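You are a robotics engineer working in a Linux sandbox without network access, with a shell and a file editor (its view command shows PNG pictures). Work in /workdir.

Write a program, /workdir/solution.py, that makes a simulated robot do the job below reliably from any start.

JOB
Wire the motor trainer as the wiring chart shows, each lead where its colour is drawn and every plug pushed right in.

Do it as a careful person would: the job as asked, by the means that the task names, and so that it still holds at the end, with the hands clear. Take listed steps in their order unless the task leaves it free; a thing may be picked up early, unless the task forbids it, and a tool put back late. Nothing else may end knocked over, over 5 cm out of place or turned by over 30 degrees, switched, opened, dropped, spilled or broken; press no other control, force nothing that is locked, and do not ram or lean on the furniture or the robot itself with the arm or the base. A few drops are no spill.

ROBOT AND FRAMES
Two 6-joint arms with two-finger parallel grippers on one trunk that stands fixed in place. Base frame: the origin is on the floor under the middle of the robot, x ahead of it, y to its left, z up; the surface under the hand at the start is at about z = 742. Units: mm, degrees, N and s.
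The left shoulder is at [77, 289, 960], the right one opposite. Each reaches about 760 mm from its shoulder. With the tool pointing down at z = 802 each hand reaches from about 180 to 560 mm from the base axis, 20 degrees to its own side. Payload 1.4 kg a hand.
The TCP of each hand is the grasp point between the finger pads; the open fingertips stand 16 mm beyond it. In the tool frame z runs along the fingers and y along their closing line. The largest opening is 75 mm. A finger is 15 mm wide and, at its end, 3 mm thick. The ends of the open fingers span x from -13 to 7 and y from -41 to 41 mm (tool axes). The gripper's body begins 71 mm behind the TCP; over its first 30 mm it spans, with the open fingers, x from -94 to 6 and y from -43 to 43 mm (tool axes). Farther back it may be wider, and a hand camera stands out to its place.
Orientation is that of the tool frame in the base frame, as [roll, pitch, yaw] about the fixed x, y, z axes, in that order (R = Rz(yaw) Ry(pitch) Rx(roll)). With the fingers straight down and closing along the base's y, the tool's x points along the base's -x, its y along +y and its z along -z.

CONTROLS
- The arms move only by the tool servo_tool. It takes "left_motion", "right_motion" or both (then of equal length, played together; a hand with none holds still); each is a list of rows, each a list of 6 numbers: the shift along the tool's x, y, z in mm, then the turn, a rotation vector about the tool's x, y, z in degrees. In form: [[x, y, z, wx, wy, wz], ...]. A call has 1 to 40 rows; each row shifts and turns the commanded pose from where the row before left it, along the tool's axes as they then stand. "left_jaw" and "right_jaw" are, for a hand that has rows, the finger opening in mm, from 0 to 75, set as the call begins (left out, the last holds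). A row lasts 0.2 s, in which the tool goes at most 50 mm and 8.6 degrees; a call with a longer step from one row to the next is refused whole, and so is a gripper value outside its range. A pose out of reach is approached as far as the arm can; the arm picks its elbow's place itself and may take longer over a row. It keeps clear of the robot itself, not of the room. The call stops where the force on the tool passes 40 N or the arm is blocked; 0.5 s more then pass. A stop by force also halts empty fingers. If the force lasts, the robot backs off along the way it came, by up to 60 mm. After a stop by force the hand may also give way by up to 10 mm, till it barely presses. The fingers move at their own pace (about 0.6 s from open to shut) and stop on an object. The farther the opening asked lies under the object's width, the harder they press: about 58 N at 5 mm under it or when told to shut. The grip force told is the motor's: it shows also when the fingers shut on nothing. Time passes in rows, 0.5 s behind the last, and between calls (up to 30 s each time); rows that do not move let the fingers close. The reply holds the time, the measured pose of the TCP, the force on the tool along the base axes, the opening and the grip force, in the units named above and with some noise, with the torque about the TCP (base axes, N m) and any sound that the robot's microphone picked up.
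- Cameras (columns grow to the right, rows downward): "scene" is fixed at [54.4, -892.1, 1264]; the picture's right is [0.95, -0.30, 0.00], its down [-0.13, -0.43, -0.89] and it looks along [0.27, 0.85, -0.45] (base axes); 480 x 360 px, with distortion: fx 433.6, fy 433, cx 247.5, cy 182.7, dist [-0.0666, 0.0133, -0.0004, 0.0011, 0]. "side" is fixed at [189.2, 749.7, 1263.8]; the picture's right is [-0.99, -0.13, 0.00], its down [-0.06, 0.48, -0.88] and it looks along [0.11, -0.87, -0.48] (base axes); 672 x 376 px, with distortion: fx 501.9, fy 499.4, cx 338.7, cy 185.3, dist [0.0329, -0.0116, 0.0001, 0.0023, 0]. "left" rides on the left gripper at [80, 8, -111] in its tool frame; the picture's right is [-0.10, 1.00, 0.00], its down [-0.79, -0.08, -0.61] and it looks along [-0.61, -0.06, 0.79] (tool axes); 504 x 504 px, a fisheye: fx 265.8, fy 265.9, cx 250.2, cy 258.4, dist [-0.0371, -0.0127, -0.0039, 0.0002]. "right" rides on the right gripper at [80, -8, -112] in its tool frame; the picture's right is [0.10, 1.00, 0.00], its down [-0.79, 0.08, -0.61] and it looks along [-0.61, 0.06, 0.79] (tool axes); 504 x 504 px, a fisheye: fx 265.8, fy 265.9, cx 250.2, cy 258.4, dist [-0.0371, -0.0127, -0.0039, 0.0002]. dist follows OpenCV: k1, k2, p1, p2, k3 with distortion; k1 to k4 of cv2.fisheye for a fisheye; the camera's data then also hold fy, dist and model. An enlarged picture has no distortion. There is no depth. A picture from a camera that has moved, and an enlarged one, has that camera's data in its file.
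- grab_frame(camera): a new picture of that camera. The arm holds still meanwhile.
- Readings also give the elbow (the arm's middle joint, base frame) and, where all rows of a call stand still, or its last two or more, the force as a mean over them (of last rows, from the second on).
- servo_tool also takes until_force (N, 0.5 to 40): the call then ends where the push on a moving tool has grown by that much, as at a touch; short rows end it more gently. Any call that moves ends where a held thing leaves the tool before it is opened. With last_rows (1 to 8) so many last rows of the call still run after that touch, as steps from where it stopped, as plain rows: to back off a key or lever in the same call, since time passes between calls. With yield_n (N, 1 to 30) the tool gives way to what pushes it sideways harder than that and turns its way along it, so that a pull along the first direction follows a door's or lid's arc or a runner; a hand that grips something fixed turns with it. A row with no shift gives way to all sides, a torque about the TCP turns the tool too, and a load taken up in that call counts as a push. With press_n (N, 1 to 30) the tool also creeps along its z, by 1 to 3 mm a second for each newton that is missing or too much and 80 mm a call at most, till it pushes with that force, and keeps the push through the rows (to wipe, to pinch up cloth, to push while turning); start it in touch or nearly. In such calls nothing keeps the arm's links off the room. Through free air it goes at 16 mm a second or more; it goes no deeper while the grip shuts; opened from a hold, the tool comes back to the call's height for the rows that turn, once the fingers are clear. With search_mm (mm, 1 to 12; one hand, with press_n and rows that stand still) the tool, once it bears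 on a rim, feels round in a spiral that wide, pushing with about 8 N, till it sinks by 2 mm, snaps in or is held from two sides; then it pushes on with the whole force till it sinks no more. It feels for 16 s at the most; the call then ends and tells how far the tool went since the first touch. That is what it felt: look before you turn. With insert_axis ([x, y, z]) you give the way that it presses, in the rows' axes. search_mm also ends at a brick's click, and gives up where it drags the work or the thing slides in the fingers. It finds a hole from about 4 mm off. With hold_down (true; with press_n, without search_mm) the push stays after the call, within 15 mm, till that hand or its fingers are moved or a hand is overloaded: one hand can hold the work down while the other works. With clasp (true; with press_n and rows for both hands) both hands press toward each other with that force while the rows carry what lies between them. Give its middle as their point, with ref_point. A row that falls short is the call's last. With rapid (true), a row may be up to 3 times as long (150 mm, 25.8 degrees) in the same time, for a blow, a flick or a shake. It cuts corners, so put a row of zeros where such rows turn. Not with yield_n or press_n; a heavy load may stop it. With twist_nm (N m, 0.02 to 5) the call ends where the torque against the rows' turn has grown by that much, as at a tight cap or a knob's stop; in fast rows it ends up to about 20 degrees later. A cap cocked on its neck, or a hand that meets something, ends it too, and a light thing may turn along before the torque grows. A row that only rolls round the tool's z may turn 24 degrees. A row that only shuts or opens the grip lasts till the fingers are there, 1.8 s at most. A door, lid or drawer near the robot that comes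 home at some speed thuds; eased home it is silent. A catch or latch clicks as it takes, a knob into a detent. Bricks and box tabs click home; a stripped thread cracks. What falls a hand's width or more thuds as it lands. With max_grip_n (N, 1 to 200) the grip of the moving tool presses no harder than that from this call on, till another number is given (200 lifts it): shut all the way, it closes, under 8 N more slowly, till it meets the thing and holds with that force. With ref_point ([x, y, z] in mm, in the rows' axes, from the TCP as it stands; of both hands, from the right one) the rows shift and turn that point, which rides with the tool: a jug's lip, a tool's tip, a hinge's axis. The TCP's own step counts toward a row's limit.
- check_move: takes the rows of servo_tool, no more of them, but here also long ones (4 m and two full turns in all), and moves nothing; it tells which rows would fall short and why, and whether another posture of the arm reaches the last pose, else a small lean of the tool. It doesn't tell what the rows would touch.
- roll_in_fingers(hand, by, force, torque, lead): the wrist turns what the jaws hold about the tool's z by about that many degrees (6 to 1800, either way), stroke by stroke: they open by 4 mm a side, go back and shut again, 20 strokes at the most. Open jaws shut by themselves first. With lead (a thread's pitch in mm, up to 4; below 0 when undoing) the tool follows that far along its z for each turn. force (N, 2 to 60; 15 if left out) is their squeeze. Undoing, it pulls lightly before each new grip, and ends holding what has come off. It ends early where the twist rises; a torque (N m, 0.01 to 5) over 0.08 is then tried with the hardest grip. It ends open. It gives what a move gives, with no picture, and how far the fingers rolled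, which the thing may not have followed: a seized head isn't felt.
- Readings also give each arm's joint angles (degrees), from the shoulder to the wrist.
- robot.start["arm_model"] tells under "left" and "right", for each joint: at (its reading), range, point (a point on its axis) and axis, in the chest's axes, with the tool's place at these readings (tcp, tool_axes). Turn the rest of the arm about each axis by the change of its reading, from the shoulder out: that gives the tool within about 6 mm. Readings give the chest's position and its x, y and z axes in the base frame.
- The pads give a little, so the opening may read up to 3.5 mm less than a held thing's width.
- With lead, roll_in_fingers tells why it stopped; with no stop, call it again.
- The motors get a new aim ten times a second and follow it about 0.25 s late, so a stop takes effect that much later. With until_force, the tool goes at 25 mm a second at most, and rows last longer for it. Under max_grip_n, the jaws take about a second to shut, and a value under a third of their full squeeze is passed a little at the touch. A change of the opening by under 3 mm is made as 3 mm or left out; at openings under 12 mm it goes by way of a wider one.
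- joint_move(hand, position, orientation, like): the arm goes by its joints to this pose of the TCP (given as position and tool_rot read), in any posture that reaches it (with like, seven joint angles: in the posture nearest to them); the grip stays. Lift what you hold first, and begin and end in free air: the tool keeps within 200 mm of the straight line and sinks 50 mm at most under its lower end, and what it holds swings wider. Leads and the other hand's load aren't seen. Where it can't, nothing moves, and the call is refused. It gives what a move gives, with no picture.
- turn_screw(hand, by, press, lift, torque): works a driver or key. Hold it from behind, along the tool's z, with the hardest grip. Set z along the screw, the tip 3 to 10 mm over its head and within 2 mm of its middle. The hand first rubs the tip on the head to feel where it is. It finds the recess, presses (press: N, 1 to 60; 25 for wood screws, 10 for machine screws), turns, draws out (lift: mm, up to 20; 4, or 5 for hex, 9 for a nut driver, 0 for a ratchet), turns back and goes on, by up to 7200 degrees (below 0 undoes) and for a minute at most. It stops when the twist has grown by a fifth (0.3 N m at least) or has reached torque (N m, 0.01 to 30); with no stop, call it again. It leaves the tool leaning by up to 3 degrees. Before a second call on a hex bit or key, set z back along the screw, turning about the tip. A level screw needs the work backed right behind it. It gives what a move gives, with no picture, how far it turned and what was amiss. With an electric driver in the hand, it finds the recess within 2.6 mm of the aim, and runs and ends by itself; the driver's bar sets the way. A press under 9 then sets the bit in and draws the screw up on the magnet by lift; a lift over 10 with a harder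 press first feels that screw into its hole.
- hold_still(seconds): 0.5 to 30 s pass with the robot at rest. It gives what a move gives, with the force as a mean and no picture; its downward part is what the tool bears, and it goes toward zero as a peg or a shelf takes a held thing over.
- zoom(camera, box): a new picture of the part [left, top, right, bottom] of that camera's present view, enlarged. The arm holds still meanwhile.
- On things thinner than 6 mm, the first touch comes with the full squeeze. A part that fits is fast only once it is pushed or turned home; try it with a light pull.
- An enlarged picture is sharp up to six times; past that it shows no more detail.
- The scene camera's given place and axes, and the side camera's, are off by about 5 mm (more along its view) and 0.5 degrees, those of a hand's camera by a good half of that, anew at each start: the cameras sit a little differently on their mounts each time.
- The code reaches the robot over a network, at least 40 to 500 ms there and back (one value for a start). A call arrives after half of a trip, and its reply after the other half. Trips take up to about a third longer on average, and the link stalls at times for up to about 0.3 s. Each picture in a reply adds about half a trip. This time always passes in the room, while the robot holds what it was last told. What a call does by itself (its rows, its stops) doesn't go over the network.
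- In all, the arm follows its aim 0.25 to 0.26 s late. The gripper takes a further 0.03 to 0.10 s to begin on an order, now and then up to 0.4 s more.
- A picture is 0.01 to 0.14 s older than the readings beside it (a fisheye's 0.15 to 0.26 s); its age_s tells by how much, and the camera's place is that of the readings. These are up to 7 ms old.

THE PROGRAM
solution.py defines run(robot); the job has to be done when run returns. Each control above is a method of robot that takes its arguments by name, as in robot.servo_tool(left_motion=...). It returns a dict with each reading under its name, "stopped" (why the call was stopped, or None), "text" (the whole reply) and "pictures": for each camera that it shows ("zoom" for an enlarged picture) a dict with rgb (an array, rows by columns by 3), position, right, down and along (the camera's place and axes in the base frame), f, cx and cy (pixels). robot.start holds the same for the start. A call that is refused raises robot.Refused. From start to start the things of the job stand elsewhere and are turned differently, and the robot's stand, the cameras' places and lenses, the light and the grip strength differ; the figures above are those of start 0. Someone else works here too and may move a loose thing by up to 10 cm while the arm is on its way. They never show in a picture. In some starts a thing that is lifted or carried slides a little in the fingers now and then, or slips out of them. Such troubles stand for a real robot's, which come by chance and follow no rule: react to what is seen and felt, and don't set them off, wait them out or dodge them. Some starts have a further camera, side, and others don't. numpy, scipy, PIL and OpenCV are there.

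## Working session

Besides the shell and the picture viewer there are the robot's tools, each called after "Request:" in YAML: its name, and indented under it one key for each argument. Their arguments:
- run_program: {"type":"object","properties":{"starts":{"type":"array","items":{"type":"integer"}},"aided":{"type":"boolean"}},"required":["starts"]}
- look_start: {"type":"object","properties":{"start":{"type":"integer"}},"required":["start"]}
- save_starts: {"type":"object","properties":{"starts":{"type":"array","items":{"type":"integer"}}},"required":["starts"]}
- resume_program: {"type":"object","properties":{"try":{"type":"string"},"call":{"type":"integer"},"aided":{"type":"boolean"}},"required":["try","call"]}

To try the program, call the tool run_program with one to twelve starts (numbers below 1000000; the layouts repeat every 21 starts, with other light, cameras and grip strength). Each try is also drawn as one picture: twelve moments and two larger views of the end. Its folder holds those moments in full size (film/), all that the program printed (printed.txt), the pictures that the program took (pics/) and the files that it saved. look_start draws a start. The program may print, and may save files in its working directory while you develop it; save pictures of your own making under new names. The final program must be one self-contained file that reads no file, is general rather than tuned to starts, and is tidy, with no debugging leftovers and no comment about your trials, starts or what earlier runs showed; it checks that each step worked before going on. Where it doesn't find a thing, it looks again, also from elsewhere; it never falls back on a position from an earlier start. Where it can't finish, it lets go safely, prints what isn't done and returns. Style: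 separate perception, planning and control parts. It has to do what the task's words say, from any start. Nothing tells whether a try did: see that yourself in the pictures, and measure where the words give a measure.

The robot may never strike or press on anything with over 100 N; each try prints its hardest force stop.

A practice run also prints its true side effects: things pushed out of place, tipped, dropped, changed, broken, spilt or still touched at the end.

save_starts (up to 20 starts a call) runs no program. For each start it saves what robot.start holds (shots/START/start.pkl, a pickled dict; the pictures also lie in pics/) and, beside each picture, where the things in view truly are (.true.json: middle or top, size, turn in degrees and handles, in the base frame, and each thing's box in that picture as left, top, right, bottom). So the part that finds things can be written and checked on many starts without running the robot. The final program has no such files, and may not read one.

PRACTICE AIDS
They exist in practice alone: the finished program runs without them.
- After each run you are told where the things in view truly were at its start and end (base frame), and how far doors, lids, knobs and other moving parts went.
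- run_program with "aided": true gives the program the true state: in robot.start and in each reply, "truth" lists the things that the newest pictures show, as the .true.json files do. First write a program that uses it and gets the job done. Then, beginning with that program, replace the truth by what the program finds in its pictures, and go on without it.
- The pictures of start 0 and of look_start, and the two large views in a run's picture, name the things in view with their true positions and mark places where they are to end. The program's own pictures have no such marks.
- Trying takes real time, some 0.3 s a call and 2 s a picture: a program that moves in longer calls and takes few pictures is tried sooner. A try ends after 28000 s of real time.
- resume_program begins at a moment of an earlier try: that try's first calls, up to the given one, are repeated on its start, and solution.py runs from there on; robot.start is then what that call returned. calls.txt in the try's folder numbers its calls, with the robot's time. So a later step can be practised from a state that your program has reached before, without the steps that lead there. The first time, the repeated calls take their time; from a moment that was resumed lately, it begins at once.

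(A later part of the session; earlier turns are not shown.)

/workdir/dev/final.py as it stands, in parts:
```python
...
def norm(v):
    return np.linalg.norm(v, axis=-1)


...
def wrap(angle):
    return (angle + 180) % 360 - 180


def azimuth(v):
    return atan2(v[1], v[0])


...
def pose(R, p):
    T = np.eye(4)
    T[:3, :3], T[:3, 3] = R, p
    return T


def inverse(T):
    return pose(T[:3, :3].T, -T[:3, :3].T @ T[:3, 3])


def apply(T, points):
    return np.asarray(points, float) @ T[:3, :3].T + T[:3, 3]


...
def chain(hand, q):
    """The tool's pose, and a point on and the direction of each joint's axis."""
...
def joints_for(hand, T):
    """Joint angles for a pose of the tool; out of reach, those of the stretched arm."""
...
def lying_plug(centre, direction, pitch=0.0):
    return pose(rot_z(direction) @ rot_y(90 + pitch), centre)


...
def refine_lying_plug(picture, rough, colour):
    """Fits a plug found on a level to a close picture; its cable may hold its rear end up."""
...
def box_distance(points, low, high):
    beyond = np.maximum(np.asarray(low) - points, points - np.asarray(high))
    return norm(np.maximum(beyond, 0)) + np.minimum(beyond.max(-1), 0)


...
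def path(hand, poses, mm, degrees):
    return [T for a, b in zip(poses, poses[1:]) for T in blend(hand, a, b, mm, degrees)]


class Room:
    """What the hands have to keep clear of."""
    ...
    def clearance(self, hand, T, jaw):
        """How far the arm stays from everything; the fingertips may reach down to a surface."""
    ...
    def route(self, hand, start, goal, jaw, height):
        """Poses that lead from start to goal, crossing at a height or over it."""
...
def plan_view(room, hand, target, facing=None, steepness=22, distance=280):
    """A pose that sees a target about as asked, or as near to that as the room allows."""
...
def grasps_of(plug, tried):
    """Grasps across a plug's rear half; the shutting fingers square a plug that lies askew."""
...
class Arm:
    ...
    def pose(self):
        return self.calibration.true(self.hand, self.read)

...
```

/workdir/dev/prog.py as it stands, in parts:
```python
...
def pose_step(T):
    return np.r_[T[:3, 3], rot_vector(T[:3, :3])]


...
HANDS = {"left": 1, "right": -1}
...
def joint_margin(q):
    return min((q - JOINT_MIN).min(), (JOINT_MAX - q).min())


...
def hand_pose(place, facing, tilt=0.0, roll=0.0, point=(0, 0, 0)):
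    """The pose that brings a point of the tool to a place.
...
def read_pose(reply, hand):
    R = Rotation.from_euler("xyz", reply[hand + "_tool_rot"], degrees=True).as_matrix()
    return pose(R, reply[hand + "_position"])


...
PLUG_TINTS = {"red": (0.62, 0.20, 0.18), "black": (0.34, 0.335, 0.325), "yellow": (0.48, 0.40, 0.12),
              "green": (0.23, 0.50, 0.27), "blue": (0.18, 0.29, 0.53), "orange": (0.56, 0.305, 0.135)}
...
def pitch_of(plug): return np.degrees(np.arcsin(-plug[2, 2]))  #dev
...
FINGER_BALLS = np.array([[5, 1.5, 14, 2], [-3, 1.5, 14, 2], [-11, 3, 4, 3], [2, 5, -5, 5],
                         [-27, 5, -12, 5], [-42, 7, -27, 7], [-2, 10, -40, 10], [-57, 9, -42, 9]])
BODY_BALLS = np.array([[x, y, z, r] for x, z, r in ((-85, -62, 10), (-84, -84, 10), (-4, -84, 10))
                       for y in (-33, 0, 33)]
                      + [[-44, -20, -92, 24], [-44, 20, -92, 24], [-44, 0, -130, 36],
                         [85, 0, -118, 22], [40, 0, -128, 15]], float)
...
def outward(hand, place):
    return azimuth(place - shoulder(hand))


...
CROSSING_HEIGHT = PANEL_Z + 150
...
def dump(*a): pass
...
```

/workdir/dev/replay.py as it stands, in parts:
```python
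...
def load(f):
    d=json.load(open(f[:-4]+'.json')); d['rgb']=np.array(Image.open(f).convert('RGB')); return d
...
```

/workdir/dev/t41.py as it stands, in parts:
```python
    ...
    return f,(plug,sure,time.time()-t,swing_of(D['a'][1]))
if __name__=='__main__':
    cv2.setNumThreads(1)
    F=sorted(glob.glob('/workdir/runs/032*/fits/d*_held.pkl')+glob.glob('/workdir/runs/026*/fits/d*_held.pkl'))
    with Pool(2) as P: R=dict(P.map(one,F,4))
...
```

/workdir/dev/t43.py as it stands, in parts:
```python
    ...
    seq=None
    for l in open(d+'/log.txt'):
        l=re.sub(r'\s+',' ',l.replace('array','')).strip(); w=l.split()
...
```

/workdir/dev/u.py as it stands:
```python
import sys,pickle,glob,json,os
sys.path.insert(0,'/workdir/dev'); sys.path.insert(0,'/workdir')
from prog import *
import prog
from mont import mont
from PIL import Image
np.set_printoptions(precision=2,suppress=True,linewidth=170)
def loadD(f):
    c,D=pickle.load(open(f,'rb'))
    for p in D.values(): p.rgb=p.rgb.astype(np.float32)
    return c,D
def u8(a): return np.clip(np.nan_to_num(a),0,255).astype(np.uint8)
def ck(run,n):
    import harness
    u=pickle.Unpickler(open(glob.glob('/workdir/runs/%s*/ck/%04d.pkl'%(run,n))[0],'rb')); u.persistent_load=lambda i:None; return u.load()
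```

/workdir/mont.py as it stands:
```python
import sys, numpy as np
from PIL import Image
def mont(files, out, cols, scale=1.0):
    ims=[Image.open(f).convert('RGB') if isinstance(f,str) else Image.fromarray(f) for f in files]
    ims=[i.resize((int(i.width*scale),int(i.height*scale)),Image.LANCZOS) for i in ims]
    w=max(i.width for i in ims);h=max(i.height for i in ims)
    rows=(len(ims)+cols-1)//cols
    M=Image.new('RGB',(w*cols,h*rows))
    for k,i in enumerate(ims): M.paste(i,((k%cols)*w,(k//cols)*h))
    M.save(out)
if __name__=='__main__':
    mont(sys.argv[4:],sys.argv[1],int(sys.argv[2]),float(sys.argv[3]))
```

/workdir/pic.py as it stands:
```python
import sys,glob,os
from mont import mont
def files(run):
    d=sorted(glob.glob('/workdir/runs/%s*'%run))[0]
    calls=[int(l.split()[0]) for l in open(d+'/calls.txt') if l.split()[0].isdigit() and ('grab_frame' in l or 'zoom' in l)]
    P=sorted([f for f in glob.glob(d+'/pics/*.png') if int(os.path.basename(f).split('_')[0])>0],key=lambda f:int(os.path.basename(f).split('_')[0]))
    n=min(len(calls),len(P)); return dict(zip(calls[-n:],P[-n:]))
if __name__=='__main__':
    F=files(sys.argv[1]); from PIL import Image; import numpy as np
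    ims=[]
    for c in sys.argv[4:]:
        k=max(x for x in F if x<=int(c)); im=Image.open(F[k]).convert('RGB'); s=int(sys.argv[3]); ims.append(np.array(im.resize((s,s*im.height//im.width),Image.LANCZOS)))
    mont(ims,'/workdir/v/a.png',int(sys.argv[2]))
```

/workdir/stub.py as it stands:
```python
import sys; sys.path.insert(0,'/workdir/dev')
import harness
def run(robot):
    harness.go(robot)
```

View /workdir/v/a.png

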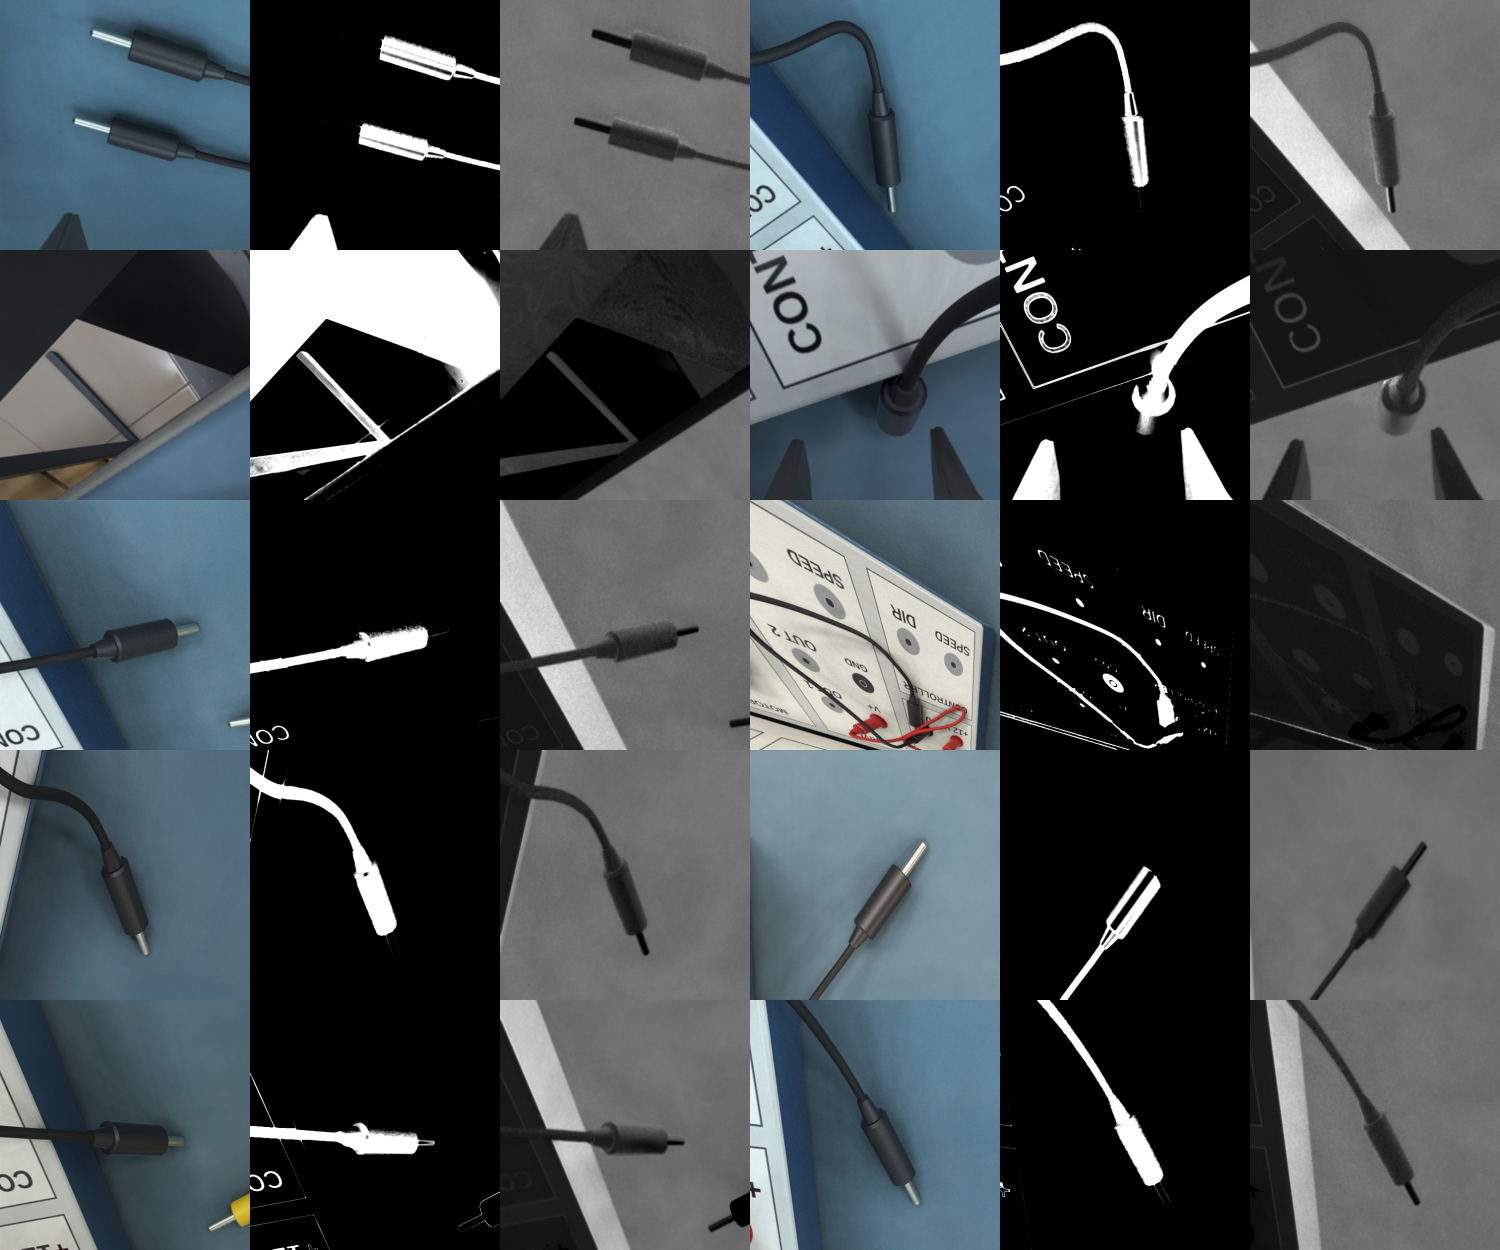

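```bash
cd /workdir/dev && cat > t46.py <<'EOF'
from u import *
import re
from multiprocessing import Pool
old=prog.likeness
def mk(a,b):
    def lk(bal,colour):
        bal=np.nan_to_num(bal); light=bal.sum(-1); off=norm(bal-light[...,None]*PLUG_TINTS[colour])
        return np.clip((b-off)/(b-a),0,1)*np.clip((1.9-light)/0.4,0,1)
    return lk
V={'old':old,'a':mk(.04,.075),'b':mk(.05,.09),'c':mk(.06,.11)}
def one(f):
    p,plug=pickle.load(open(f,'rb')); p.rgb=p.rgb.astype(np.float32); out=[]
    eye=p.pose[:3,3]; s=plug[:3,3]-eye; rough=lying_plug(eye+s*(748-eye[2])/s[2],azimuth(plug[:3,2]))
    for k,l in V.items():
        prog.likeness=l; ft=refine_lying_plug(p,rough,'black'); out.append((round(ft.body,2),round(prog.pitch_of(ft.plug))))
    return f,out
if __name__=='__main__':
    cv2.setNumThreads(1); F=[]
    for d in sorted(glob.glob('/workdir/runs/032*')+glob.glob('/workdir/runs/026*')):
        c=None
        for l in open(d+'/log.txt'):
            w=l.split()
            if len(w)>3 and w[1]=='==' and w[2]=='plug': c=w[3]
            if len(w)>1 and w[1]=='pitches' and c=='black' and max(map(float,re.findall(r'(\d\.\d+)\)',l)))>0.4: F.append(d+'/fits/%04d.pkl'%int(w[0]))
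    print(len(F))
    with Pool(2) as P: R=P.map(one,F,2)
    A=np.array([r[1] for r in R])[:,:,0]; print(A.mean(0),(A>0.8).mean(0))
    for f,o in R:
        if np.ptp([x[0] for x in o])>0.15 or max(x[0] for x in o)<0.8: print(f[14:].replace('/fits/','@'),o)
EOF
time OMP_NUM_THREADS=1 python3 t46.py | cut -c1-120
```

```text
184
[0.65 0.68 0.66 0.65] [0.32 0.36 0.35 0.34]
026_start105@0221.pkl [(np.float64(0.78), 20), (np.float64(0.7), 5), (np.float64(0.72), 20), (np.float64(0.72), 20)]
026_start105@0306.pkl [(np.float64(0.47), -1), (np.float64(0.46), -1), (np.float64(0.46), -1), (np.float64(0.47), -1)]
026_start105@0312.pkl [(np.float64(0.43), 13), (np.float64(0.43), 13), (np.float64(0.42), 13), (np.float64(0.43), -2)]
026_start105@0313.pkl [(np.float64(0.42), -1), (np.float64(0.43), 13), (np.float64(0.42), -1), (np.float64(0.43), 13)]
026_start105@0320.pkl [(np.float64(0.46), 38), (np.float64(0.46), 38), (np.float64(0.46), 38), (np.float64(0.43), 37)]
026_start105@0321.pkl [(np.float64(0.41), 37), (np.float64(0.41), 37), (np.float64(0.41), 37), (np.float64(0.41), 37)]
026_start105@0800.pkl [(np.float64(0.42), 1), (np.float64(0.42), 1), (np.float64(0.42), 1), (np.float64(0.42), 1)]
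026_start105@0831.pkl [(np.float64(0.61), -1), (np.float64(0.6), -1), (np.float64(0.6), -1), (np.float64(0.59), -1)]
026_start106@0253.pkl [(np.float64(0.41), -3), (np.float64(0.41), -3), (np.float64(0.45), 7), (np.float64(0.44), 8)]
026_start106@0316.pkl [(np.float64(0.48), 3), (np.float64(0.47), 3), (np.float64(0.49), 3), (np.float64(0.45), 3)]
026_start106@0324.pkl [(np.float64(0.42), -1), (np.float64(0.41), 0), (np.float64(0.41), -1), (np.float64(0.41), -1)]
026_start107@0151.pkl [(np.float64(0.68), 47), (np.float64(0.72), 47), (np.float64(0.66), 47), (np.float64(0.7), 47)]
026_start107@0161.pkl [(np.float64(0.74), 25), (np.float64(0.69), 25), (np.float64(0.7), 25), (np.float64(0.68), 25)]
026_start107@0167.pkl [(np.float64(0.68), 27), (np.float64(0.7), 27), (np.float64(0.68), 26), (np.float64(0.72), 26)]
026_start107@0173.pkl [(np.float64(0.71), 9), (np.float64(0.68), 11), (np.float64(0.68), 11), (np.float64(0.69), 11)]
026_start107@0181.pkl [(np.float64(0.76), 5), (np.float64(0.75), 5), (np.float64(0.76), 4), (np.float64(0.73), 16)]
026_start107@0189.pkl [(np.float64(0.76), 7), (np.float64(0.77), 7), (np.float64(0.76), 7), (np.float64(0.77), 7)]
026_start107@0199.pkl [(np.float64(0.68), 4), (np.float64(0.67), 4), (np.float64(0.68), 4), (np.float64(0.67), 4)]
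026_start107@0208.pkl [(np.float64(0.44), 1), (np.float64(0.46), 1), (np.float64(0.46), 1), (np.float64(0.42), 1)]
026_start107@0209.pkl [(np.float64(0.76), -4), (np.float64(0.79), -5), (np.float64(0.5), -4), (np.float64(0.46), -4)]
026_start107@0222.pkl [(np.float64(0.49), 0), (np.float64(0.52), 21), (np.float64(0.36), 0), (np.float64(0.33), 0)]
026_start107@0223.pkl [(np.float64(0.58), 23), (np.float64(0.58), 22), (np.float64(0.55), 32), (np.float64(0.55), 33)]
026_start107@0237.pkl [(np.float64(0.64), 22), (np.float64(0.68), 5), (np.float64(0.42), 1), (np.float64(0.38), 1)]
026_start107@0251.pkl [(np.float64(0.72), -1), (np.float64(0.73), 0), (np.float64(0.45), 0), (np.float64(0.32), 0)]
026_start107@0252.pkl [(np.float64(0.44), -4), (np.float64(0.44), -4), (np.float64(0.47), -4), (np.float64(0.47), -4)]
026_start108@0141.pkl [(np.float64(0.4), 1), (np.float64(0.41), 1), (np.float64(0.4), 1), (np.float64(0.41), 1)]
026_start108@0163.pkl [(np.float64(0.42), -1), (np.float64(0.43), -1), (np.float64(0.2), 0), (np.float64(0.2), 0)]
026_start108@0168.pkl [(np.float64(0.61), 4), (np.float64(0.46), 11), (np.float64(0.6), 14), (np.float64(0.61), 4)]
026_start108@0169.pkl [(np.float64(0.77), 1), (np.float64(0.46), 11), (np.float64(0.66), 4), (np.float64(0.73), 4)]
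026_start108@0205.pkl [(np.float64(0.49), -2), (np.float64(0.57), 10), (np.float64(0.46), 11), (np.float64(0.6), -2)]
026_start108@0218.pkl [(np.float64(0.5), 4), (np.float64(0.48), 4), (np.float64(0.21), 5), (np.float64(0.16), 12)]
026_start108@0231.pkl [(np.float64(0.45), 9), (np.float64(0.45), 1), (np.float64(0.45), 0), (np.float64(0.44), 3)]
026_start108@0252.pkl [(np.float64(0.4), 1), (np.float64(0.4), 1), (np.float64(0.4), 1), (np.float64(0.4), 10)]
026_start108@0254.pkl [(np.float64(0.47), 12), (np.float64(0.46), -2), (np.float64(0.54), -2), (np.float64(0.38), 29)]
026_start108@0266.pkl [(np.float64(0.46), -3), (np.float64(0.45), 21), (np.float64(0.46), 21), (np.float64(0.47), -5)]
026_start108@0284.pkl [(np.float64(0.43), 0), (np.float64(0.44), 0), (np.float64(0.24), 3), (np.float64(0.2), 1)]
026_start108@0286.pkl [(np.float64(0.47), 29), (np.float64(0.46), 30), (np.float64(0.46), 30), (np.float64(0.46), 30)]
026_start108@0309.pkl [(np.float64(0.43), 9), (np.float64(0.45), 7), (np.float64(0.44), 7), (np.float64(0.43), 4)]
026_start108@0314.pkl [(np.float64(0.43), 9), (np.float64(0.56), 5), (np.float64(0.53), 5), (np.float64(0.48), 3)]
026_start108@0315.pkl [(np.float64(0.49), 5), (np.float64(0.5), 6), (np.float64(0.51), 6), (np.float64(0.52), 5)]
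026_start108@0324.pkl [(np.float64(0.41), 7), (np.float64(0.55), 5), (np.float64(0.54), 5), (np.float64(0.53), 5)]
026_start108@0325.pkl [(np.float64(0.5), 5), (np.float64(0.53), 5), (np.float64(0.47), 0), (np.float64(0.49), -1)]
026_start108@0330.pkl [(np.float64(0.36), 10), (np.float64(0.32), 38), (np.float64(0.32), 37), (np.float64(0.5), -3)]
026_start108@0371.pkl [(np.float64(0.48), 3), (np.float64(0.53), 5), (np.float64(0.51), 4), (np.float64(0.49), 4)]
026_start108@0377.pkl [(np.float64(0.47), 4), (np.float64(0.51), 6), (np.float64(0.47), 6), (np.float64(0.45), 6)]
026_start108@0384.pkl [(np.float64(0.47), 5), (np.float64(0.56), 5), (np.float64(0.54), 5), (np.float64(0.48), 5)]
026_start108@0395.pkl [(np.float64(0.52), 6), (np.float64(0.55), 6), (np.float64(0.53), 6), (np.float64(0.47), 5)]
026_start108@0409.pkl [(np.float64(0.49), 5), (np.float64(0.55), 6), (np.float64(0.54), 6), (np.float64(0.51), 6)]
026_start108@0414.pkl [(np.float64(0.5), 6), (np.float64(0.51), 6), (np.float64(0.51), 4), (np.float64(0.5), 4)]
026_start108@0415.pkl [(np.float64(0.53), 0), (np.float64(0.62), 3), (np.float64(0.6), 3), (np.float64(0.58), 2)]
026_start108@0416.pkl [(np.float64(0.4), 3), (np.float64(0.24), 10), (np.float64(0.18), 4), (np.float64(0.2), 2)]
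026_start108@0425.pkl [(np.float64(0.54), 6), (np.float64(0.59), 5), (np.float64(0.57), 5), (np.float64(0.54), 5)]
026_start108@0426.pkl [(np.float64(0.55), 3), (np.float64(0.56), 4), (np.float64(0.57), 3), (np.float64(0.55), 3)]
026_start109@0205.pkl [(np.float64(0.77), 2), (np.float64(0.77), 2), (np.float64(0.77), 2), (np.float64(0.79), 10)]
026_start109@0274.pkl [(np.float64(0.85), -3), (np.float64(0.84), -4), (np.float64(0.8), -4), (np.float64(0.69), -3)]
026_start111@0099.pkl [(np.float64(0.6), 1), (np.float64(0.59), 1), (np.float64(0.57), 2), (np.float64(0.38), 3)]
026_start111@0117.pkl [(np.float64(0.41), 16), (np.float64(0.45), 27), (np.float64(0.47), 38), (np.float64(0.45), 27)]
026_start111@0133.pkl [(np.float64(0.6), 2), (np.float64(0.58), 2), (np.float64(0.45), 4), (np.float64(0.39), 4)]
026_start111@0178.pkl [(np.float64(0.51), 27), (np.float64(0.5), 27), (np.float64(0.5), 27), (np.float64(0.49), 26)]
026_start111@0269.pkl [(np.float64(0.58), 22), (np.float64(0.61), 23), (np.float64(0.58), 23), (np.float64(0.6), 22)]
026_start111@0270.pkl [(np.float64(0.6), 23), (np.float64(0.61), 23), (np.float64(0.58), 23), (np.float64(0.58), 23)]
026_start112@0113.pkl [(np.float64(0.77), 3), (np.float64(0.77), 3), (np.float64(0.77), 3), (np.float64(0.74), 3)]
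026_start113@0329.pkl [(np.float64(0.76), 22), (np.float64(0.67), 1), (np.float64(0.68), 1), (np.float64(0.68), 1)]
026_start113@0330.pkl [(np.float64(0.62), 2), (np.float64(0.59), 2), (np.float64(0.59), 2), (np.float64(0.58), 2)]
026_start113@0333.pkl [(np.float64(0.79), 22), (np.float64(0.67), 1), (np.float64(0.69), 1), (np.float64(0.7), 1)]
026_start113@0334.pkl [(np.float64(0.67), 10), (np.float64(0.7), 8), (np.float64(0.73), 5), (np.float64(0.71), 5)]
026_start113@0407.pkl [(np.float64(0.69), 40), (np.float64(0.61), 24), (np.float64(0.63), 24), (np.float64(0.65), 40)]
026_start113@0428.pkl [(np.float64(0.72), 2), (np.float64(0.73), 0), (np.float64(0.76), 0), (np.float64(0.73), 0)]
026_start113@0434.pkl [(np.float64(0.62), 17), (np.float64(0.85), 16), (np.float64(0.84), 16), (np.float64(0.84), 16)]
026_start113@0441.pkl [(np.float64(0.64), 1), (np.float64(0.68), 2), (np.float64(0.69), 3), (np.float64(0.67), 3)]
026_start113@0456.pkl [(np.float64(0.52), -1), (np.float64(0.75), -1), (np.float64(0.75), -1), (np.float64(0.58), -1)]
026_start113@0478.pkl [(np.float64(0.63), 22), (np.float64(0.65), 22), (np.float64(0.64), 22), (np.float64(0.64), 22)]
026_start113@0480.pkl [(np.float64(0.66), 14), (np.float64(0.69), -3), (np.float64(0.68), 15), (np.float64(0.67), 14)]
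026_start113@0491.pkl [(np.float64(0.51), 8), (np.float64(0.52), 8), (np.float64(0.51), 4), (np.float64(0.51), 4)]
026_start113@0492.pkl [(np.float64(0.5), 9), (np.float64(0.5), 9), (np.float64(0.5), 9), (np.float64(0.5), 3)]
026_start117@0175.pkl [(np.float64(0.51), 14), (np.float64(0.52), 14), (np.float64(0.51), 13), (np.float64(0.52), 14)]
026_start118@0119.pkl [(np.float64(0.79), -2), (np.float64(0.78), -2), (np.float64(0.79), -5), (np.float64(0.78), -3)]
032_start107@0131.pkl [(np.float64(0.88), 3), (np.float64(0.87), 2), (np.float64(0.85), 3), (np.float64(0.7), 3)]
032_start111@0173.pkl [(np.float64(0.63), 35), (np.float64(0.71), 36), (np.float64(0.72), 36), (np.float64(0.73), 36)]
032_start111@0190.pkl [(np.float64(0.67), 13), (np.float64(0.87), 7), (np.float64(0.86), 7), (np.float64(0.86), 6)]
032_start111@0201.pkl [(np.float64(0.52), 14), (np.float64(0.7), 12), (np.float64(0.74), 7), (np.float64(0.76), 7)]
032_start111@0208.pkl [(np.float64(0.21), -1), (np.float64(0.64), 15), (np.float64(0.66), 15), (np.float64(0.48), -3)]
032_start114@0204.pkl [(np.float64(0.53), 34), (np.float64(0.53), 30), (np.float64(0.51), 30), (np.float64(0.53), 31)]
032_start114@0212.pkl [(np.float64(0.47), 6), (np.float64(0.87), 3), (np.float64(0.87), 3), (np.float64(0.87), 3)]
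032_start114@0213.pkl [(np.float64(0.32), 0), (np.float64(0.94), -3), (np.float64(0.94), -3), (np.float64(0.94), -3)]
032_start114@0222.pkl [(np.float64(0.3), 2), (np.float64(0.82), 1), (np.float64(0.72), 16), (np.float64(0.29), -2)]
032_start114@0223.pkl [(np.float64(0.59), 12), (np.float64(0.68), 11), (np.float64(0.71), 11), (np.float64(0.7), 12)]
032_start114@0247.pkl [(np.float64(0.48), -3), (np.float64(0.47), -3), (np.float64(0.49), -3), (np.float64(0.49), -3)]
032_start114@0256.pkl [(np.float64(0.72), 3), (np.float64(0.72), 3), (np.float64(0.72), 3), (np.float64(0.72), 3)]
032_start114@0275.pkl [(np.float64(0.43), 8), (np.float64(0.42), -4), (np.float64(0.43), -4), (np.float64(0.44), 25)]
032_start114@0276.pkl [(np.float64(0.43), 12), (np.float64(0.42), -3), (np.float64(0.21), -4), (np.float64(0.45), 22)]
032_start114@0290.pkl [(np.float64(0.49), 3), (np.float64(0.55), -3), (np.float64(0.56), -4), (np.float64(0.59), -4)]
032_start114@0291.pkl [(np.float64(0.45), 11), (np.float64(0.59), -2), (np.float64(0.66), 11), (np.float64(0.67), 11)]
032_start114@0312.pkl [(np.float64(0.69), 2), (np.float64(0.79), 2), (np.float64(0.79), 1), (np.float64(0.75), 1)]
032_start114@0359.pkl [(np.float64(0.11), -2), (np.float64(0.12), -2), (np.float64(0.13), -3), (np.float64(0.12), -3)]
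032_start114@0397.pkl [(np.float64(0.54), 18), (np.float64(0.84), 0), (np.float64(0.87), -1), (np.float64(0.86), 0)]
032_start114@0412.pkl [(np.float64(0.42), 33), (np.float64(0.8), 1), (np.float64(0.79), 1), (np.float64(0.78), -1)]
032_start114@0417.pkl [(np.float64(0.47), 10), (np.float64(0.44), 2), (np.float64(0.43), 10), (np.float64(0.46), 10)]
032_start114@0427.pkl [(np.float64(0.43), 11), (np.float64(0.26), 11), (np.float64(0.37), 11), (np.float64(0.44), 11)]
032_start114@0428.pkl [(np.float64(0.28), -5), (np.float64(0.27), -5), (np.float64(0.29), -5), (np.float64(0.27), -5)]
032_start114@0429.pkl [(np.float64(0.39), 11), (np.float64(0.39), 11), (np.float64(0.4), 11), (np.float64(0.39), 11)]
032_start114@0438.pkl [(np.float64(0.49), 3), (np.float64(0.48), 3), (np.float64(0.45), 11), (np.float64(0.23), 2)]
032_start114@0460.pkl [(np.float64(0.43), -2), (np.float64(0.22), -2), (np.float64(0.42), -2), (np.float64(0.42), -2)]
032_start114@0462.pkl [(np.float64(0.55), -4), (np.float64(0.69), -5), (np.float64(0.44), -4), (np.float64(0.44), -4)]
032_start114@0479.pkl [(np.float64(0.43), 1), (np.float64(0.45), 1), (np.float64(0.45), 1), (np.float64(0.43), 2)]
032_start114@0492.pkl [(np.float64(0.52), 2), (np.float64(0.62), 21), (np.float64(0.63), 20), (np.float64(0.63), 9)]
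032_start114@0509.pkl [(np.float64(0.42), 2), (np.float64(0.41), 1), (np.float64(0.41), 2), (np.float64(0.4), 11)]
032_start114@0567.pkl [(np.float64(0.46), 1), (np.float64(0.46), 2), (np.float64(0.46), 0), (np.float64(0.15), 1)]
032_start114@0572.pkl [(np.float64(0.53), -7), (np.float64(0.57), 0), (np.float64(0.59), 0), (np.float64(0.58), 0)]
032_start114@0573.pkl [(np.float64(0.64), -3), (np.float64(0.58), 0), (np.float64(0.56), 0), (np.float64(0.6), 11)]
032_start114@0581.pkl [(np.float64(0.4), 13), (np.float64(0.4), 13), (np.float64(0.37), 3), (np.float64(0.37), 3)]
032_start114@0582.pkl [(np.float64(0.39), 3), (np.float64(0.41), 13), (np.float64(0.38), 3), (np.float64(0.37), 2)]
032_start120@0171.pkl [(np.float64(0.73), 25), (np.float64(0.78), 28), (np.float64(0.77), 28), (np.float64(0.77), 28)]
032_start120@0200.pkl [(np.float64(0.69), -4), (np.float64(0.69), -3), (np.float64(0.71), -3), (np.float64(0.65), -3)]
032_start120@0253.pkl [(np.float64(0.71), 27), (np.float64(0.62), 11), (np.float64(0.69), 17), (np.float64(0.68), 17)]
032_start120@0260.pkl [(np.float64(0.64), 3), (np.float64(0.66), 9), (np.float64(0.61), 9), (np.float64(0.6), 9)]
032_start120@0282.pkl [(np.float64(0.46), 14), (np.float64(0.46), -2), (np.float64(0.45), -1), (np.float64(0.46), -1)]
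032_start120@0299.pkl [(np.float64(0.4), 0), (np.float64(0.4), -2), (np.float64(0.4), 0), (np.float64(0.4), 0)]
032_start120@0300.pkl [(np.float64(0.55), 39), (np.float64(0.77), 42), (np.float64(0.78), 42), (np.float64(0.8), 41)]
032_start121@0218.pkl [(np.float64(0.76), 38), (np.float64(0.82), 41), (np.float64(0.92), 43), (np.float64(0.9), 43)]
032_start123@0162.pkl [(np.float64(0.47), 1), (np.float64(0.47), 0), (np.float64(0.48), 1), (np.float64(0.47), 1)]
032_start123@0260.pkl [(np.float64(0.28), -2), (np.float64(0.23), 0), (np.float64(0.14), -3), (np.float64(0.19), -1)]
032_start123@0344.pkl [(np.float64(0.46), 0), (np.float64(0.47), 0), (np.float64(0.47), 0), (np.float64(0.49), 0)]
real	0m55.534s
user	1m47.247s
sys	0m1.897s
```

```bash
cd /workdir && grep -h TEXT runs/032_start124/log.txt | cut -c1-330 | head -3; ./lg 032_start124 25 36 | grep -E "grasp|tight|STOP" | cut -c1-150;  ./lg 032_start124 295 312 | grep -E "grasp|tight|STOP|plugs" | cut -c1-150; ./lg 032_start124 448 456 | grep -E "grasp|tight|STOP|plugs|SETB" | cut -c1-150; grep -h "TEXT" runs/032_start123/log.txt | head -2 | cut -c1-300; ./lg 032_start123 590 604 | grep -E "grasp|tight|STOP|plugs|down|desc|shut|hover" | cut -c1-150; grep -l leant runs/0{26,32}*/log.txt; cat dev/replay.py | head -30
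```

```text
  34 TEXT left hand out of reach, approached as far as the arm can: row 18 (row 18: the arm would meet the robot's body; short by 11.0 mm and 0.0 degrees)
 301 TEXT right hand out of reach, approached as far as the arm can: row 22 (row 22: the arm would meet the robot's body; short by 21.0 mm and 1.0 degrees)
 306 TEXT right hand out of reach, approached as far as the arm can: row 18 (row 18: the arm would meet the robot's body; short by 8.0 mm and 0.0 degrees)
 33 grasp left [228.9 163.9 749.1] jaw 28.0 swing -47.45 cost 1.12 facing -86.23
 34 STOP left None [-0.8 0.8 0.7]
 300 plugs green [(([237., -314., 752.]), 92, 7), (([278., -312., 752.]), 90, 9)]
 300 grasp right [237.2 -313.5 752. ] jaw 30.85 swing -47.05 cost 1.48 facing 84.17
 301 STOP right None [0.2 0. 1. ]
 305 plugs green [(([236., -312., 750.]), 93, -4), (([279., -311., 748.]), 94, -2)]
 305 grasp right [236.4 -312.4 750.3] jaw 28.0 swing 93.51 cost 4.49 facing -86.57
 306 STOP right None [0. -0.1 0.5]
 307 STOP right None [8.1 1. 11.5]
 311 plugs green [(([279., -311., 749.]), 91, 3), (([236., -313., 750.]), 91, 4)]
 311 grasp right [236.5 -313.1 749.7] jaw 30.86 swing -61.95 cost 3.88 facing -261.7
 454 STOP right None [1.5 -1.3 0.9]
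 454 SETBACK the arm met something on its way
 597 TEXT the right forearm leant on something, up to 5 N
 598 TEXT the right forearm leant on something, up to 10 N
 593 plugs blue [(([528., -169., 752.]), 173, 9)]
 593 grasp right [528.4 -168.8 751.6] jaw 28.41 swing 87.31 cost 4.27 facing -7.08
 596 hover [-0.9 -1.1 0.8 -3.2 -2.6 -0. ] 0.84 1.0
 597 desc 8 [0.1 -1.3 8. ]
 598 desc 3 [0.7 -1.6 11.9]
 599 desc -2 [2.3 -0.5 15. ]
 600 down [7.2 -0.1 9.4] [1.1 0.9 3.9]
 602 shut [8.3 1.3 8.2] 0.7 0.1
runs/032_start123/log.txt
from u import *
import pic
def wides(run):
    F=pic.files(run); out=[]
    for n,f in sorted(F.items()):
        h=os.path.basename(f).split('_')[1][:-4]
        if h in('left','right'): out.append((n,h,f))
    return out
def load(f):
    d=json.load(open(f[:-4]+'.json')); d['rgb']=np.array(Image.open(f).convert('RGB')); return d
def fresh(run):
    d=sorted(glob.glob('/workdir/runs/%s*'%run))[0]; n=min(int(os.path.basename(x)[:4]) for x in glob.glob(d+'/ck/*.pkl'))
    old=ck(run,n).calibration; c=Calibration.__new__(Calibration); c.read_mount=old.read_mount; c.mount=dict(old.read_mount)
    c.state=np.r_[c.ARM_MEAN,c.ARM_MEAN,420.0,0,0]; c.covariance=np.diag(np.r_[c.ARM_SPREAD,c.ARM_SPREAD,200,200,20]**2)
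    for h in HANDS: c.move_mount(h,old.mount[h])
    return c
```

```bash
cd /workdir/dev && cat > t47.py <<'EOF'
from u import *
def show(j,n,T,jaw):
    q=joints_for(n,T); _,P,A=chain(n,q)
    finger = FINGER_BALLS + [0, jaw / 2, 0, 0]; balls = np.vstack([finger, finger * [1, -1, 1, 1], BODY_BALLS]); pts=apply(T,balls[:,:3])
    d=box_distance(pts,*Room.MOUNT)-balls[:,3]; k=d.argmin()
    print(T[:3,3].round(),q.round(),'p4',P[3].round(),'p5',P[4].round(),'near',balls[k,:3],pts[k].round(),d[k].round(),'cl',round(j.room.clearance(n,T,jaw)))
for c,col,n,P,sw,f in ((25,'red','left',(228.9,163.9,749.1,-86,1),-47.45,-86.2),(295,'green','right',(237.2,-313.5,752,92,7),-47,84.2),(301,'green','right',(236.4,-312.4,750.3,93,-4),93.5,-86.6)):
    j=ck('032_start124',c); plug=lying_plug(np.array(P[:3]),*P[3:])
    g=min(grasps_of(plug,[]),key=lambda g:abs(g.swing-sw)+abs(wrap(azimuth(g.pose[:3,1])-90-f))+g.cost)
    V=plan_view(j.room,n,plug[:3,3]); way=j.room.route(n,V,g.hover,75,CROSSING_HEIGHT); ps=path(n,[V,*way],30,6)
    print(c,len(ps))
    for T in ps[-9::2]: show(j,n,T,g.jaw)
    show(j,n,g.pose,g.jaw)
j=ck('032_start123',590); plug=lying_plug(np.array([528.4,-168.8,751.6]),173,9)
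g=min(grasps_of(plug,[]),key=lambda g:abs(g.swing-87.3)+abs(wrap(azimuth(g.pose[:3,1])-90+7))+g.cost); show(j,'right',g.pose,28); print(j.room.chart, apply(inverse(j.room.chart),chain('right',joints_for('right',g.pose))[1]).round(), g.pose.round(2))
EOF
python3 t47.py; cd ..; ./hp 3 504 032_start124:{27,297,303}
```

```text
25 23
[228. 177. 926.] [ 15. -27. 141.  49.  51. -65.] p4 [ 202.  261. 1149.] p5 [ 222.  256. 1079.] near [  2. -19.  -5.] [209. 181. 928.] 47.0 cl 47
[228. 177. 893.] [ 15. -25. 148.  41.  51. -65.] p4 [ 202.  261. 1117.] p5 [ 222.  256. 1046.] near [ -2. -24. -40.] [202. 201. 924.] 34.0 cl 34
[228. 177. 860.] [ 15. -21. 154.  30.  51. -65.] p4 [ 202.  261. 1084.] p5 [ 222.  256. 1013.] near [ -4. -33. -84.] [191. 228. 925.] 26.0 cl 26
[228. 177. 827.] [ 15. -14. 159.  19.  51. -65.] p4 [ 202.  261. 1051.] p5 [222. 256. 980.] near [ -4. -33. -84.] [191. 228. 892.] 16.0 cl 16
[228. 177. 794.] [ 15.  -4. 162.   5.  51. -65.] p4 [ 202.  261. 1018.] p5 [222. 256. 948.] near [ -4. -33. -84.] [191. 228. 860.] 16.0 cl 16
[228. 177. 759.] [ 15.   9. 165. -10.  51. -65.] p4 [202. 261. 983.] p5 [222. 256. 913.] near [ -4. -33. -84.] [191. 228. 825.] 16.0 cl 14
295 28
[ 236. -324.  942.] [ -24.  -13.  126.   79.   58. -103.] p4 [ 251. -386. 1177.] p5 [ 237. -380. 1105.] near [ 5.  16.9 14. ] [ 219. -316.  929.] 60.0 cl 60
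[ 237. -325.  922.] [ -26.  -12.  130.   75.   57. -110.] p4 [ 248. -394. 1154.] p5 [ 232. -386. 1082.] near [ 2.  20.4 -5. ] [ 216. -326.  925.] 52.0 cl 52
[ 237. -325.  881.] [ -27.   -8.  137.   65.   57. -112.] p4 [ 248. -394. 1113.] p5 [ 232. -386. 1041.] near [ -2.   25.4 -40. ] [ 209. -343.  915.] 37.0 cl 37
[ 237. -325.  840.] [ -27.   -2.  143.   54.   57. -114.] p4 [ 248. -395. 1072.] p5 [ 231. -386. 1000.] near [ -4.  33. -84.] [ 199. -366.  910.] 26.0 cl 26
[ 237. -325.  799.] [ -27.    6.  148.   41.   57. -116.] p4 [ 248. -395. 1030.] p5 [ 231. -386.  959.] near [ -4.  33. -84.] [ 200. -367.  869.] 25.0 cl 25
[ 237. -325.  764.] [ -27.   15.  150.   30.   57. -116.] p4 [ 248. -395.  995.] p5 [ 231. -386.  924.] near [ -4.  33. -84.] [ 200. -367.  834.] 25.0 cl 17
301 23
[ 236. -320.  942.] [-19. -18. 128.  69.  90.  62.] p4 [ 240. -363. 1182.] p5 [ 241. -363. 1109.] near [  5.  -15.5  14. ] [ 220. -318.  928.] 60.0 cl 60
[ 237. -321.  921.] [-20. -17. 132.  64.  90.  67.] p4 [ 239. -365. 1161.] p5 [ 239. -365. 1088.] near [  2. -19.  -5.] [ 218. -320.  926.] 54.0 cl 54
[ 237. -321.  880.] [-20. -14. 140.  54.  90.  67.] p4 [ 239. -365. 1120.] p5 [ 239. -365. 1046.] near [ -2. -24. -40.] [ 213. -325.  920.] 42.0 cl 42
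[ 237. -321.  838.] [-20.  -8. 146.  42.  90.  67.] p4 [ 239. -365. 1078.] p5 [ 239. -365. 1005.] near [-85. -33. -62.] [ 208. -408.  900.] 33.0 cl 33
[ 237. -321.  797.] [-20.   0. 151.  28.  90.  67.] p4 [ 239. -365. 1037.] p5 [ 239. -365.  963.] near [ -4. -33. -84.] [ 204. -327.  881.] 29.0 cl 29
[ 237. -321.  762.] [-20.  10. 154.  16.  90.  67.] p4 [ 239. -365. 1002.] p5 [ 239. -365.  928.] near [ -4. -33. -84.] [ 204. -327.  846.] 29.0 cl 16
[ 536. -170.  765.] [14. 68. 48. 59. 92. 21.] p4 [ 555. -175. 1008.] p5 [ 562. -173.  935.] near [  85.    0. -118.] [ 440. -158.  873.] 253.0 cl 1
[[  0.    0.2  -1.  663.7]
 [ -1.    0.   -0.    8.8]
 [ -0.    1.    0.2 926.8]
 [  0.    0.    0.    1. ]] [[ 285. -108.  607.]
 [ 281. -104.  588.]
 [ 230.   49.  378.]
 [ 179.   53.  131.]
 [ 178.  -17.  108.]
 [ 178.  -17.  108.]] [[  -1.     0.1    0.1  536. ]
 [   0.1    1.    -0.  -169.7]
 [  -0.1    0.    -1.   764.8]
 [   0.     0.     0.     1. ]]
```

View /workdir/runs/032_start124/pics/000_scene.png

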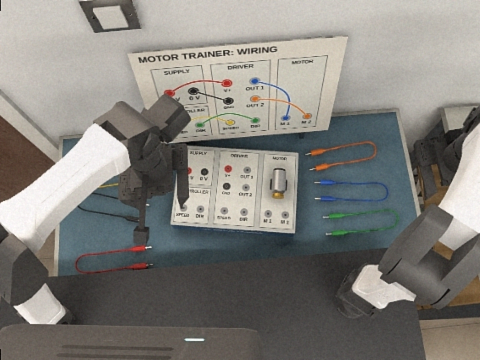

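```bash
cd /workdir && cat > solution.py <<'EOF'
import sys,pickle,re
sys.path.insert(0,'/workdir/dev')
from prog import *
def run(robot):
    rng=np.random.default_rng(0); out=[]
    for call in range(160):
        n=('left','right')[call%2]; cur=read_pose(robot.start,n)
        while True:
            p=np.array([rng.uniform(190,300),HANDS[n]*rng.uniform(60,420),rng.uniform(760,920)])
            T=hand_pose(p,outward(n,p)+rng.uniform(-118,118),rng.uniform(-15,50),rng.uniform(-15,15))
            finger=FINGER_BALLS+[0,14,0,0]; balls=np.vstack([finger,finger*[1,-1,1,1],BODY_BALLS])
            d=(box_distance(apply(T,balls[:,:3]),*Room.MOUNT)-balls[:,3]).min()
            if joint_margin(joints_for(n,T))>3 and 0<d<55: break
        ps=path(n,[cur,pose(T[:3,:3],[330,p[1],980]),T],60,20)[:40]
        rows=[pose_step(inverse(a)@b).tolist() for a,b in zip([cur]+ps,ps)]
        try: r=robot.check_move(**{n+'_motion':rows})['text']
        except robot.Refused as e: r='REF %s'%e
        out.append((n,ps,d,r))
    pickle.dump(out,open('cm.pkl','wb'))
EOF
```

```text
(no output)
```

Request:
run_program:
  starts: [0]

```text
start 0: the program ran to its end; ended at 38 s after 160 calls; force stops 0; side effects: none; picture: runs/033_start0/film.png
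truly, at the start (base frame, mm): red patch lead middle [292.0, 246.0, 745.0]; red plug middle [250.0, 156.0, 748.0], turned 162.0 degrees; red plug middle [290.0, 151.0, 748.0], turned 164.0 degrees; black patch lead middle [350.0, 220.0, 745.0]; black plug middle [329.0, 126.0, 748.0], turned -4.0 degrees; black plug middle [371.0, 125.0, 748.0], turned 2.0 degrees; yellow patch lead middle [534.0, 247.0, 745.0]; yellow plug middle [467.0, 177.0, 748.0], turned -29.0 degrees; yellow plug middle [503.0, 155.0, 748.0], turned -29.0 degrees; green patch lead middle [274.0, -375.0, 745.0]; green plug middle [234.0, -287.0, 748.0], turned -169.0 degrees; green plug middle [275.0, -278.0, 748.0], turned 13.0 degrees; blue patch lead middle [358.0, -416.0, 745.0]; blue plug middle [352.0, -319.0, 748.0], turned -9.0 degrees; blue plug middle [393.0, -326.0, 748.0], turned 170.0 degrees; orange patch lead middle [425.0, -369.0, 745.0]
truly, at the end (base frame, mm): red patch lead middle [292.0, 246.0, 745.0]; red plug middle [250.0, 156.0, 748.0], turned 162.0 degrees; red plug middle [290.0, 151.0, 748.0], turned 164.0 degrees; black patch lead middle [350.0, 220.0, 745.0]; black plug middle [329.0, 126.0, 748.0], turned -4.0 degrees; black plug middle [371.0, 125.0, 748.0], turned 2.0 degrees; yellow patch lead middle [534.0, 247.0, 745.0]; yellow plug middle [467.0, 177.0, 748.0], turned -29.0 degrees; yellow plug middle [503.0, 155.0, 748.0], turned -29.0 degrees; green patch lead middle [274.0, -375.0, 745.0]; green plug middle [234.0, -287.0, 748.0], turned -169.0 degrees; green plug middle [275.0, -278.0, 748.0], turned 13.0 degrees; blue patch lead middle [358.0, -416.0, 745.0]; blue plug middle [352.0, -319.0, 748.0], turned -9.0 degrees; blue plug middle [393.0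, -326.0, 748.0], turned 170.0 degrees; orange patch lead middle [425.0, -369.0, 745.0]
```

```bash
cd /workdir && cp stub.py solution.py && cd dev && cat > t48.py <<'EOF'
from u import *
import re
O=pickle.load(open('/workdir/runs/033_start0/cm.pkl','rb')); R=[]
for n,ps,d,r in O:
    m=re.findall(r"row (\d+): the arm would meet the robot's body; short by ([\d.]+)",r)
    hit=bool(m); T=ps[int(m[0][0])-1] if m else ps[-1]
    R.append((n,T,d,float(m[0][1]) if m else 0, (int(m[0][0])==len(ps)) if m else True))
print([r[3][:250] for r in O if 'body' in r[3]][:2]); print(sum(r[3]>0 for r in R),len(R))
def dist(T,balls): return (box_distance(apply(T,balls[:,:3]),*Room.MOUNT)-balls[:,3])
finger=FINGER_BALLS+[0,14,0,0]; B=np.vstack([finger,finger*[1,-1,1,1],BODY_BALLS])
for n,T,d,s,last in sorted(R,key=lambda r:-dist(r[1],B).min()):
    if s>0 and dist(T,B).min()>12: k=dist(T,B).argmin(); print(n[0],T[:3,3].round(),'d%.0f short %.0f'%(dist(T,B).min(),s),B[k,:3],'-x in tool',(-T[0,:3]).round(1),'q',joints_for(n,T).round()[[1,2]])
print('free',sorted(round(r[2]) for r in R if r[3]==0)[:25])
pickle.dump(R,open('cm.pkl','wb'))
EOF
python3 t48.py | cut -c1-520 | head -40
```

```text
["right hand would fall short: row 10, 11 (row 10: the arm would meet the robot's body; short by 6.0 mm and 0.0 degrees; no clear posture reaches the last pose from here; it does with the tool turned by [-18.0, 15.0, -18.0] degrees about the base axes)", "right hand would fall short: row 9 (row 9: the arm would meet the robot's body; short by 17.0 mm and 0.0 degrees; no clear posture reaches the last pose from here; it does with the tool turned by [-12.0, 10.0, -1.0] degrees about the base axes)"]
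20 160
r [ 243. -176.  932.] d40 short 9 [  85.    0. -118.] -x in tool [ 0.6  0.6 -0.5] q [-43. 150.]
r [ 250. -407.  919.] d38 short 6 [  85.    0. -118.] -x in tool [ 0.6 -0.7 -0.4] q [-37. 148.]
r [ 249. -228.  879.] d22 short 24 [  85.    0. -118.] -x in tool [ 0.9  0.3 -0.4] q [-28. 151.]
r [ 221. -247.  779.] d19 short 6 [ -4.  33. -84.] -x in tool [0.2 1.  0.1] q [ 15. 151.]
r [ 202. -211.  823.] d17 short 3 [  85.    0. -118.] -x in tool [0.8 0.5 0. ] q [ -2. 145.]
l [219. 399. 778.] d17 short 5 [-44.  20. -92.] -x in tool [-0.1  1.   0.1] q [ 23. 135.]
r [ 197. -282.  890.] d17 short 20 [  2. -19.  -5.] -x in tool [ 0.9 -0.4 -0.3] q [-37. 149.]
r [ 252. -275.  897.] d14 short 48 [  85.    0. -118.] -x in tool [ 0.8 -0.  -0.6] q [-46. 157.]
r [ 197. -338.  891.] d13 short 17 [  2. -19.  -5.] -x in tool [ 0.8 -0.6 -0.1] q [-23. 143.]
free [0, 2, 2, 3, 3, 3, 3, 3, 4, 4, 4, 5, 5, 5, 6, 6, 6, 6, 7, 8, 8, 8, 9, 10, 10]
```

```bash
cd /workdir/dev && cat > t49.py <<'EOF'
from u import *
R=pickle.load(open('cm.pkl','rb'))
finger=FINGER_BALLS+[0,14,0,0]; B=np.vstack([finger,finger*[1,-1,1,1],BODY_BALLS,[[-44,y,-88,14] for y in (-50,50)]])
def dist(n,T):
    p=apply(T,B[:,:3]); p[:,1]=abs(p[:,1])
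    return (np.minimum(box_distance(p,*Room.MOUNT),box_distance(p,[0,220,825],[150,380,1030]))-B[:,3]).min()
print('hit',sorted([(round(dist(n,T)),s) for n,T,d,s,l in R if s>0])[::-1]); print('free',sorted(round(dist(n,T)) for n,T,d,s,l in R if s==0)[:40])
EOF
python3 t49.py | cut -c1-520
```

```text
hit [(10, 10.0), (7, 13.0), (5, 6.0), (3, 8.0), (1, 20.0), (0, 14.0), (-1, 12.0), (-3, 5.0), (-4, 33.0), (-9, 9.0), (-25, 6.0), (-38, 3.0), (-43, 24.0), (-44, 9.0), (-45, 35.0), (-45, 11.0), (-48, 20.0), (-50, 17.0), (-53, 39.0), (-60, 48.0)]
free [-48, -44, -43, -32, -26, -25, -25, -23, -21, -19, -18, -13, -11, -10, -10, -9, -8, -7, -5, -5, -4, -2, 0, 0, 0, 1, 2, 2, 2, 3, 3, 3, 3, 3, 4, 4, 4, 5, 5, 6]
```

```bash
cd /workdir && cat >> dev/t40.py <<'EOF'
R=[g for g in rows if g['sw']<0 and g['h'] and max(h[-1] for h in g['h'])>0.75]
A=np.array([[g['p'],g['sw'],g['to'],*[max(g['h'],key=lambda h:h[-1])[i] for i in (0,3,5)],g['shut'][3]] for g in R])
for lo,hi in ((-9,2),(2,6),(6,12),(12,18),(18,30),(30,60)):
    m=(A[:,0]>=lo)&(A[:,0]<hi); print('pitch',lo,hi,m.sum(),'sw',A[m,1].mean().round(),'h-to',(A[m,3]-A[m,2]).mean().round(1),'z',A[m,5].mean().round(1),A[m,5].std().round(1),A[m,5].min(),A[m,5].max())
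for lo,hi in ((-20,-12),(-12,-9),(-9,-6),(-6,-3),(-3,5)):
    m=(A[:,5]>=lo)&(A[:,5]<hi); print('z',lo,hi,m.sum(),'h-to',(A[m,3]-A[m,2]).mean().round(1),(A[m,3]-A[m,2]).std().round(1),'x',A[m,4].mean().round(1))
EOF
python3 dev/t40.py 032 | tail -11
```

```text
pitch -9 2 23 sw -50.0 h-to -1.0 z -9.2 1.9 -13.3 -5.0
pitch 2 6 32 sw -46.0 h-to -2.3 z -8.4 2.3 -13.8 -3.3
pitch 6 12 15 sw -46.0 h-to -4.8 z -7.7 4.2 -13.6 6.3
pitch 12 18 10 sw -45.0 h-to -8.6 z -6.5 5.8 -12.7 2.6
pitch 18 30 11 sw -43.0 h-to -2.9 z -10.5 3.0 -15.9 -6.4
pitch 30 60 4 sw -38.0 h-to -8.1 z -2.9 4.9 -11.1 2.1
z -20 -12 8 h-to 1.8 2.3 x -2.3
z -12 -9 35 h-to -1.2 3.7 x -2.5
z -9 -6 39 h-to -3.1 3.8 x -3.8
z -6 -3 7 h-to -8.5 7.4 x -5.2
z -3 5 6 h-to -12.5 5.2 x -3.1
```

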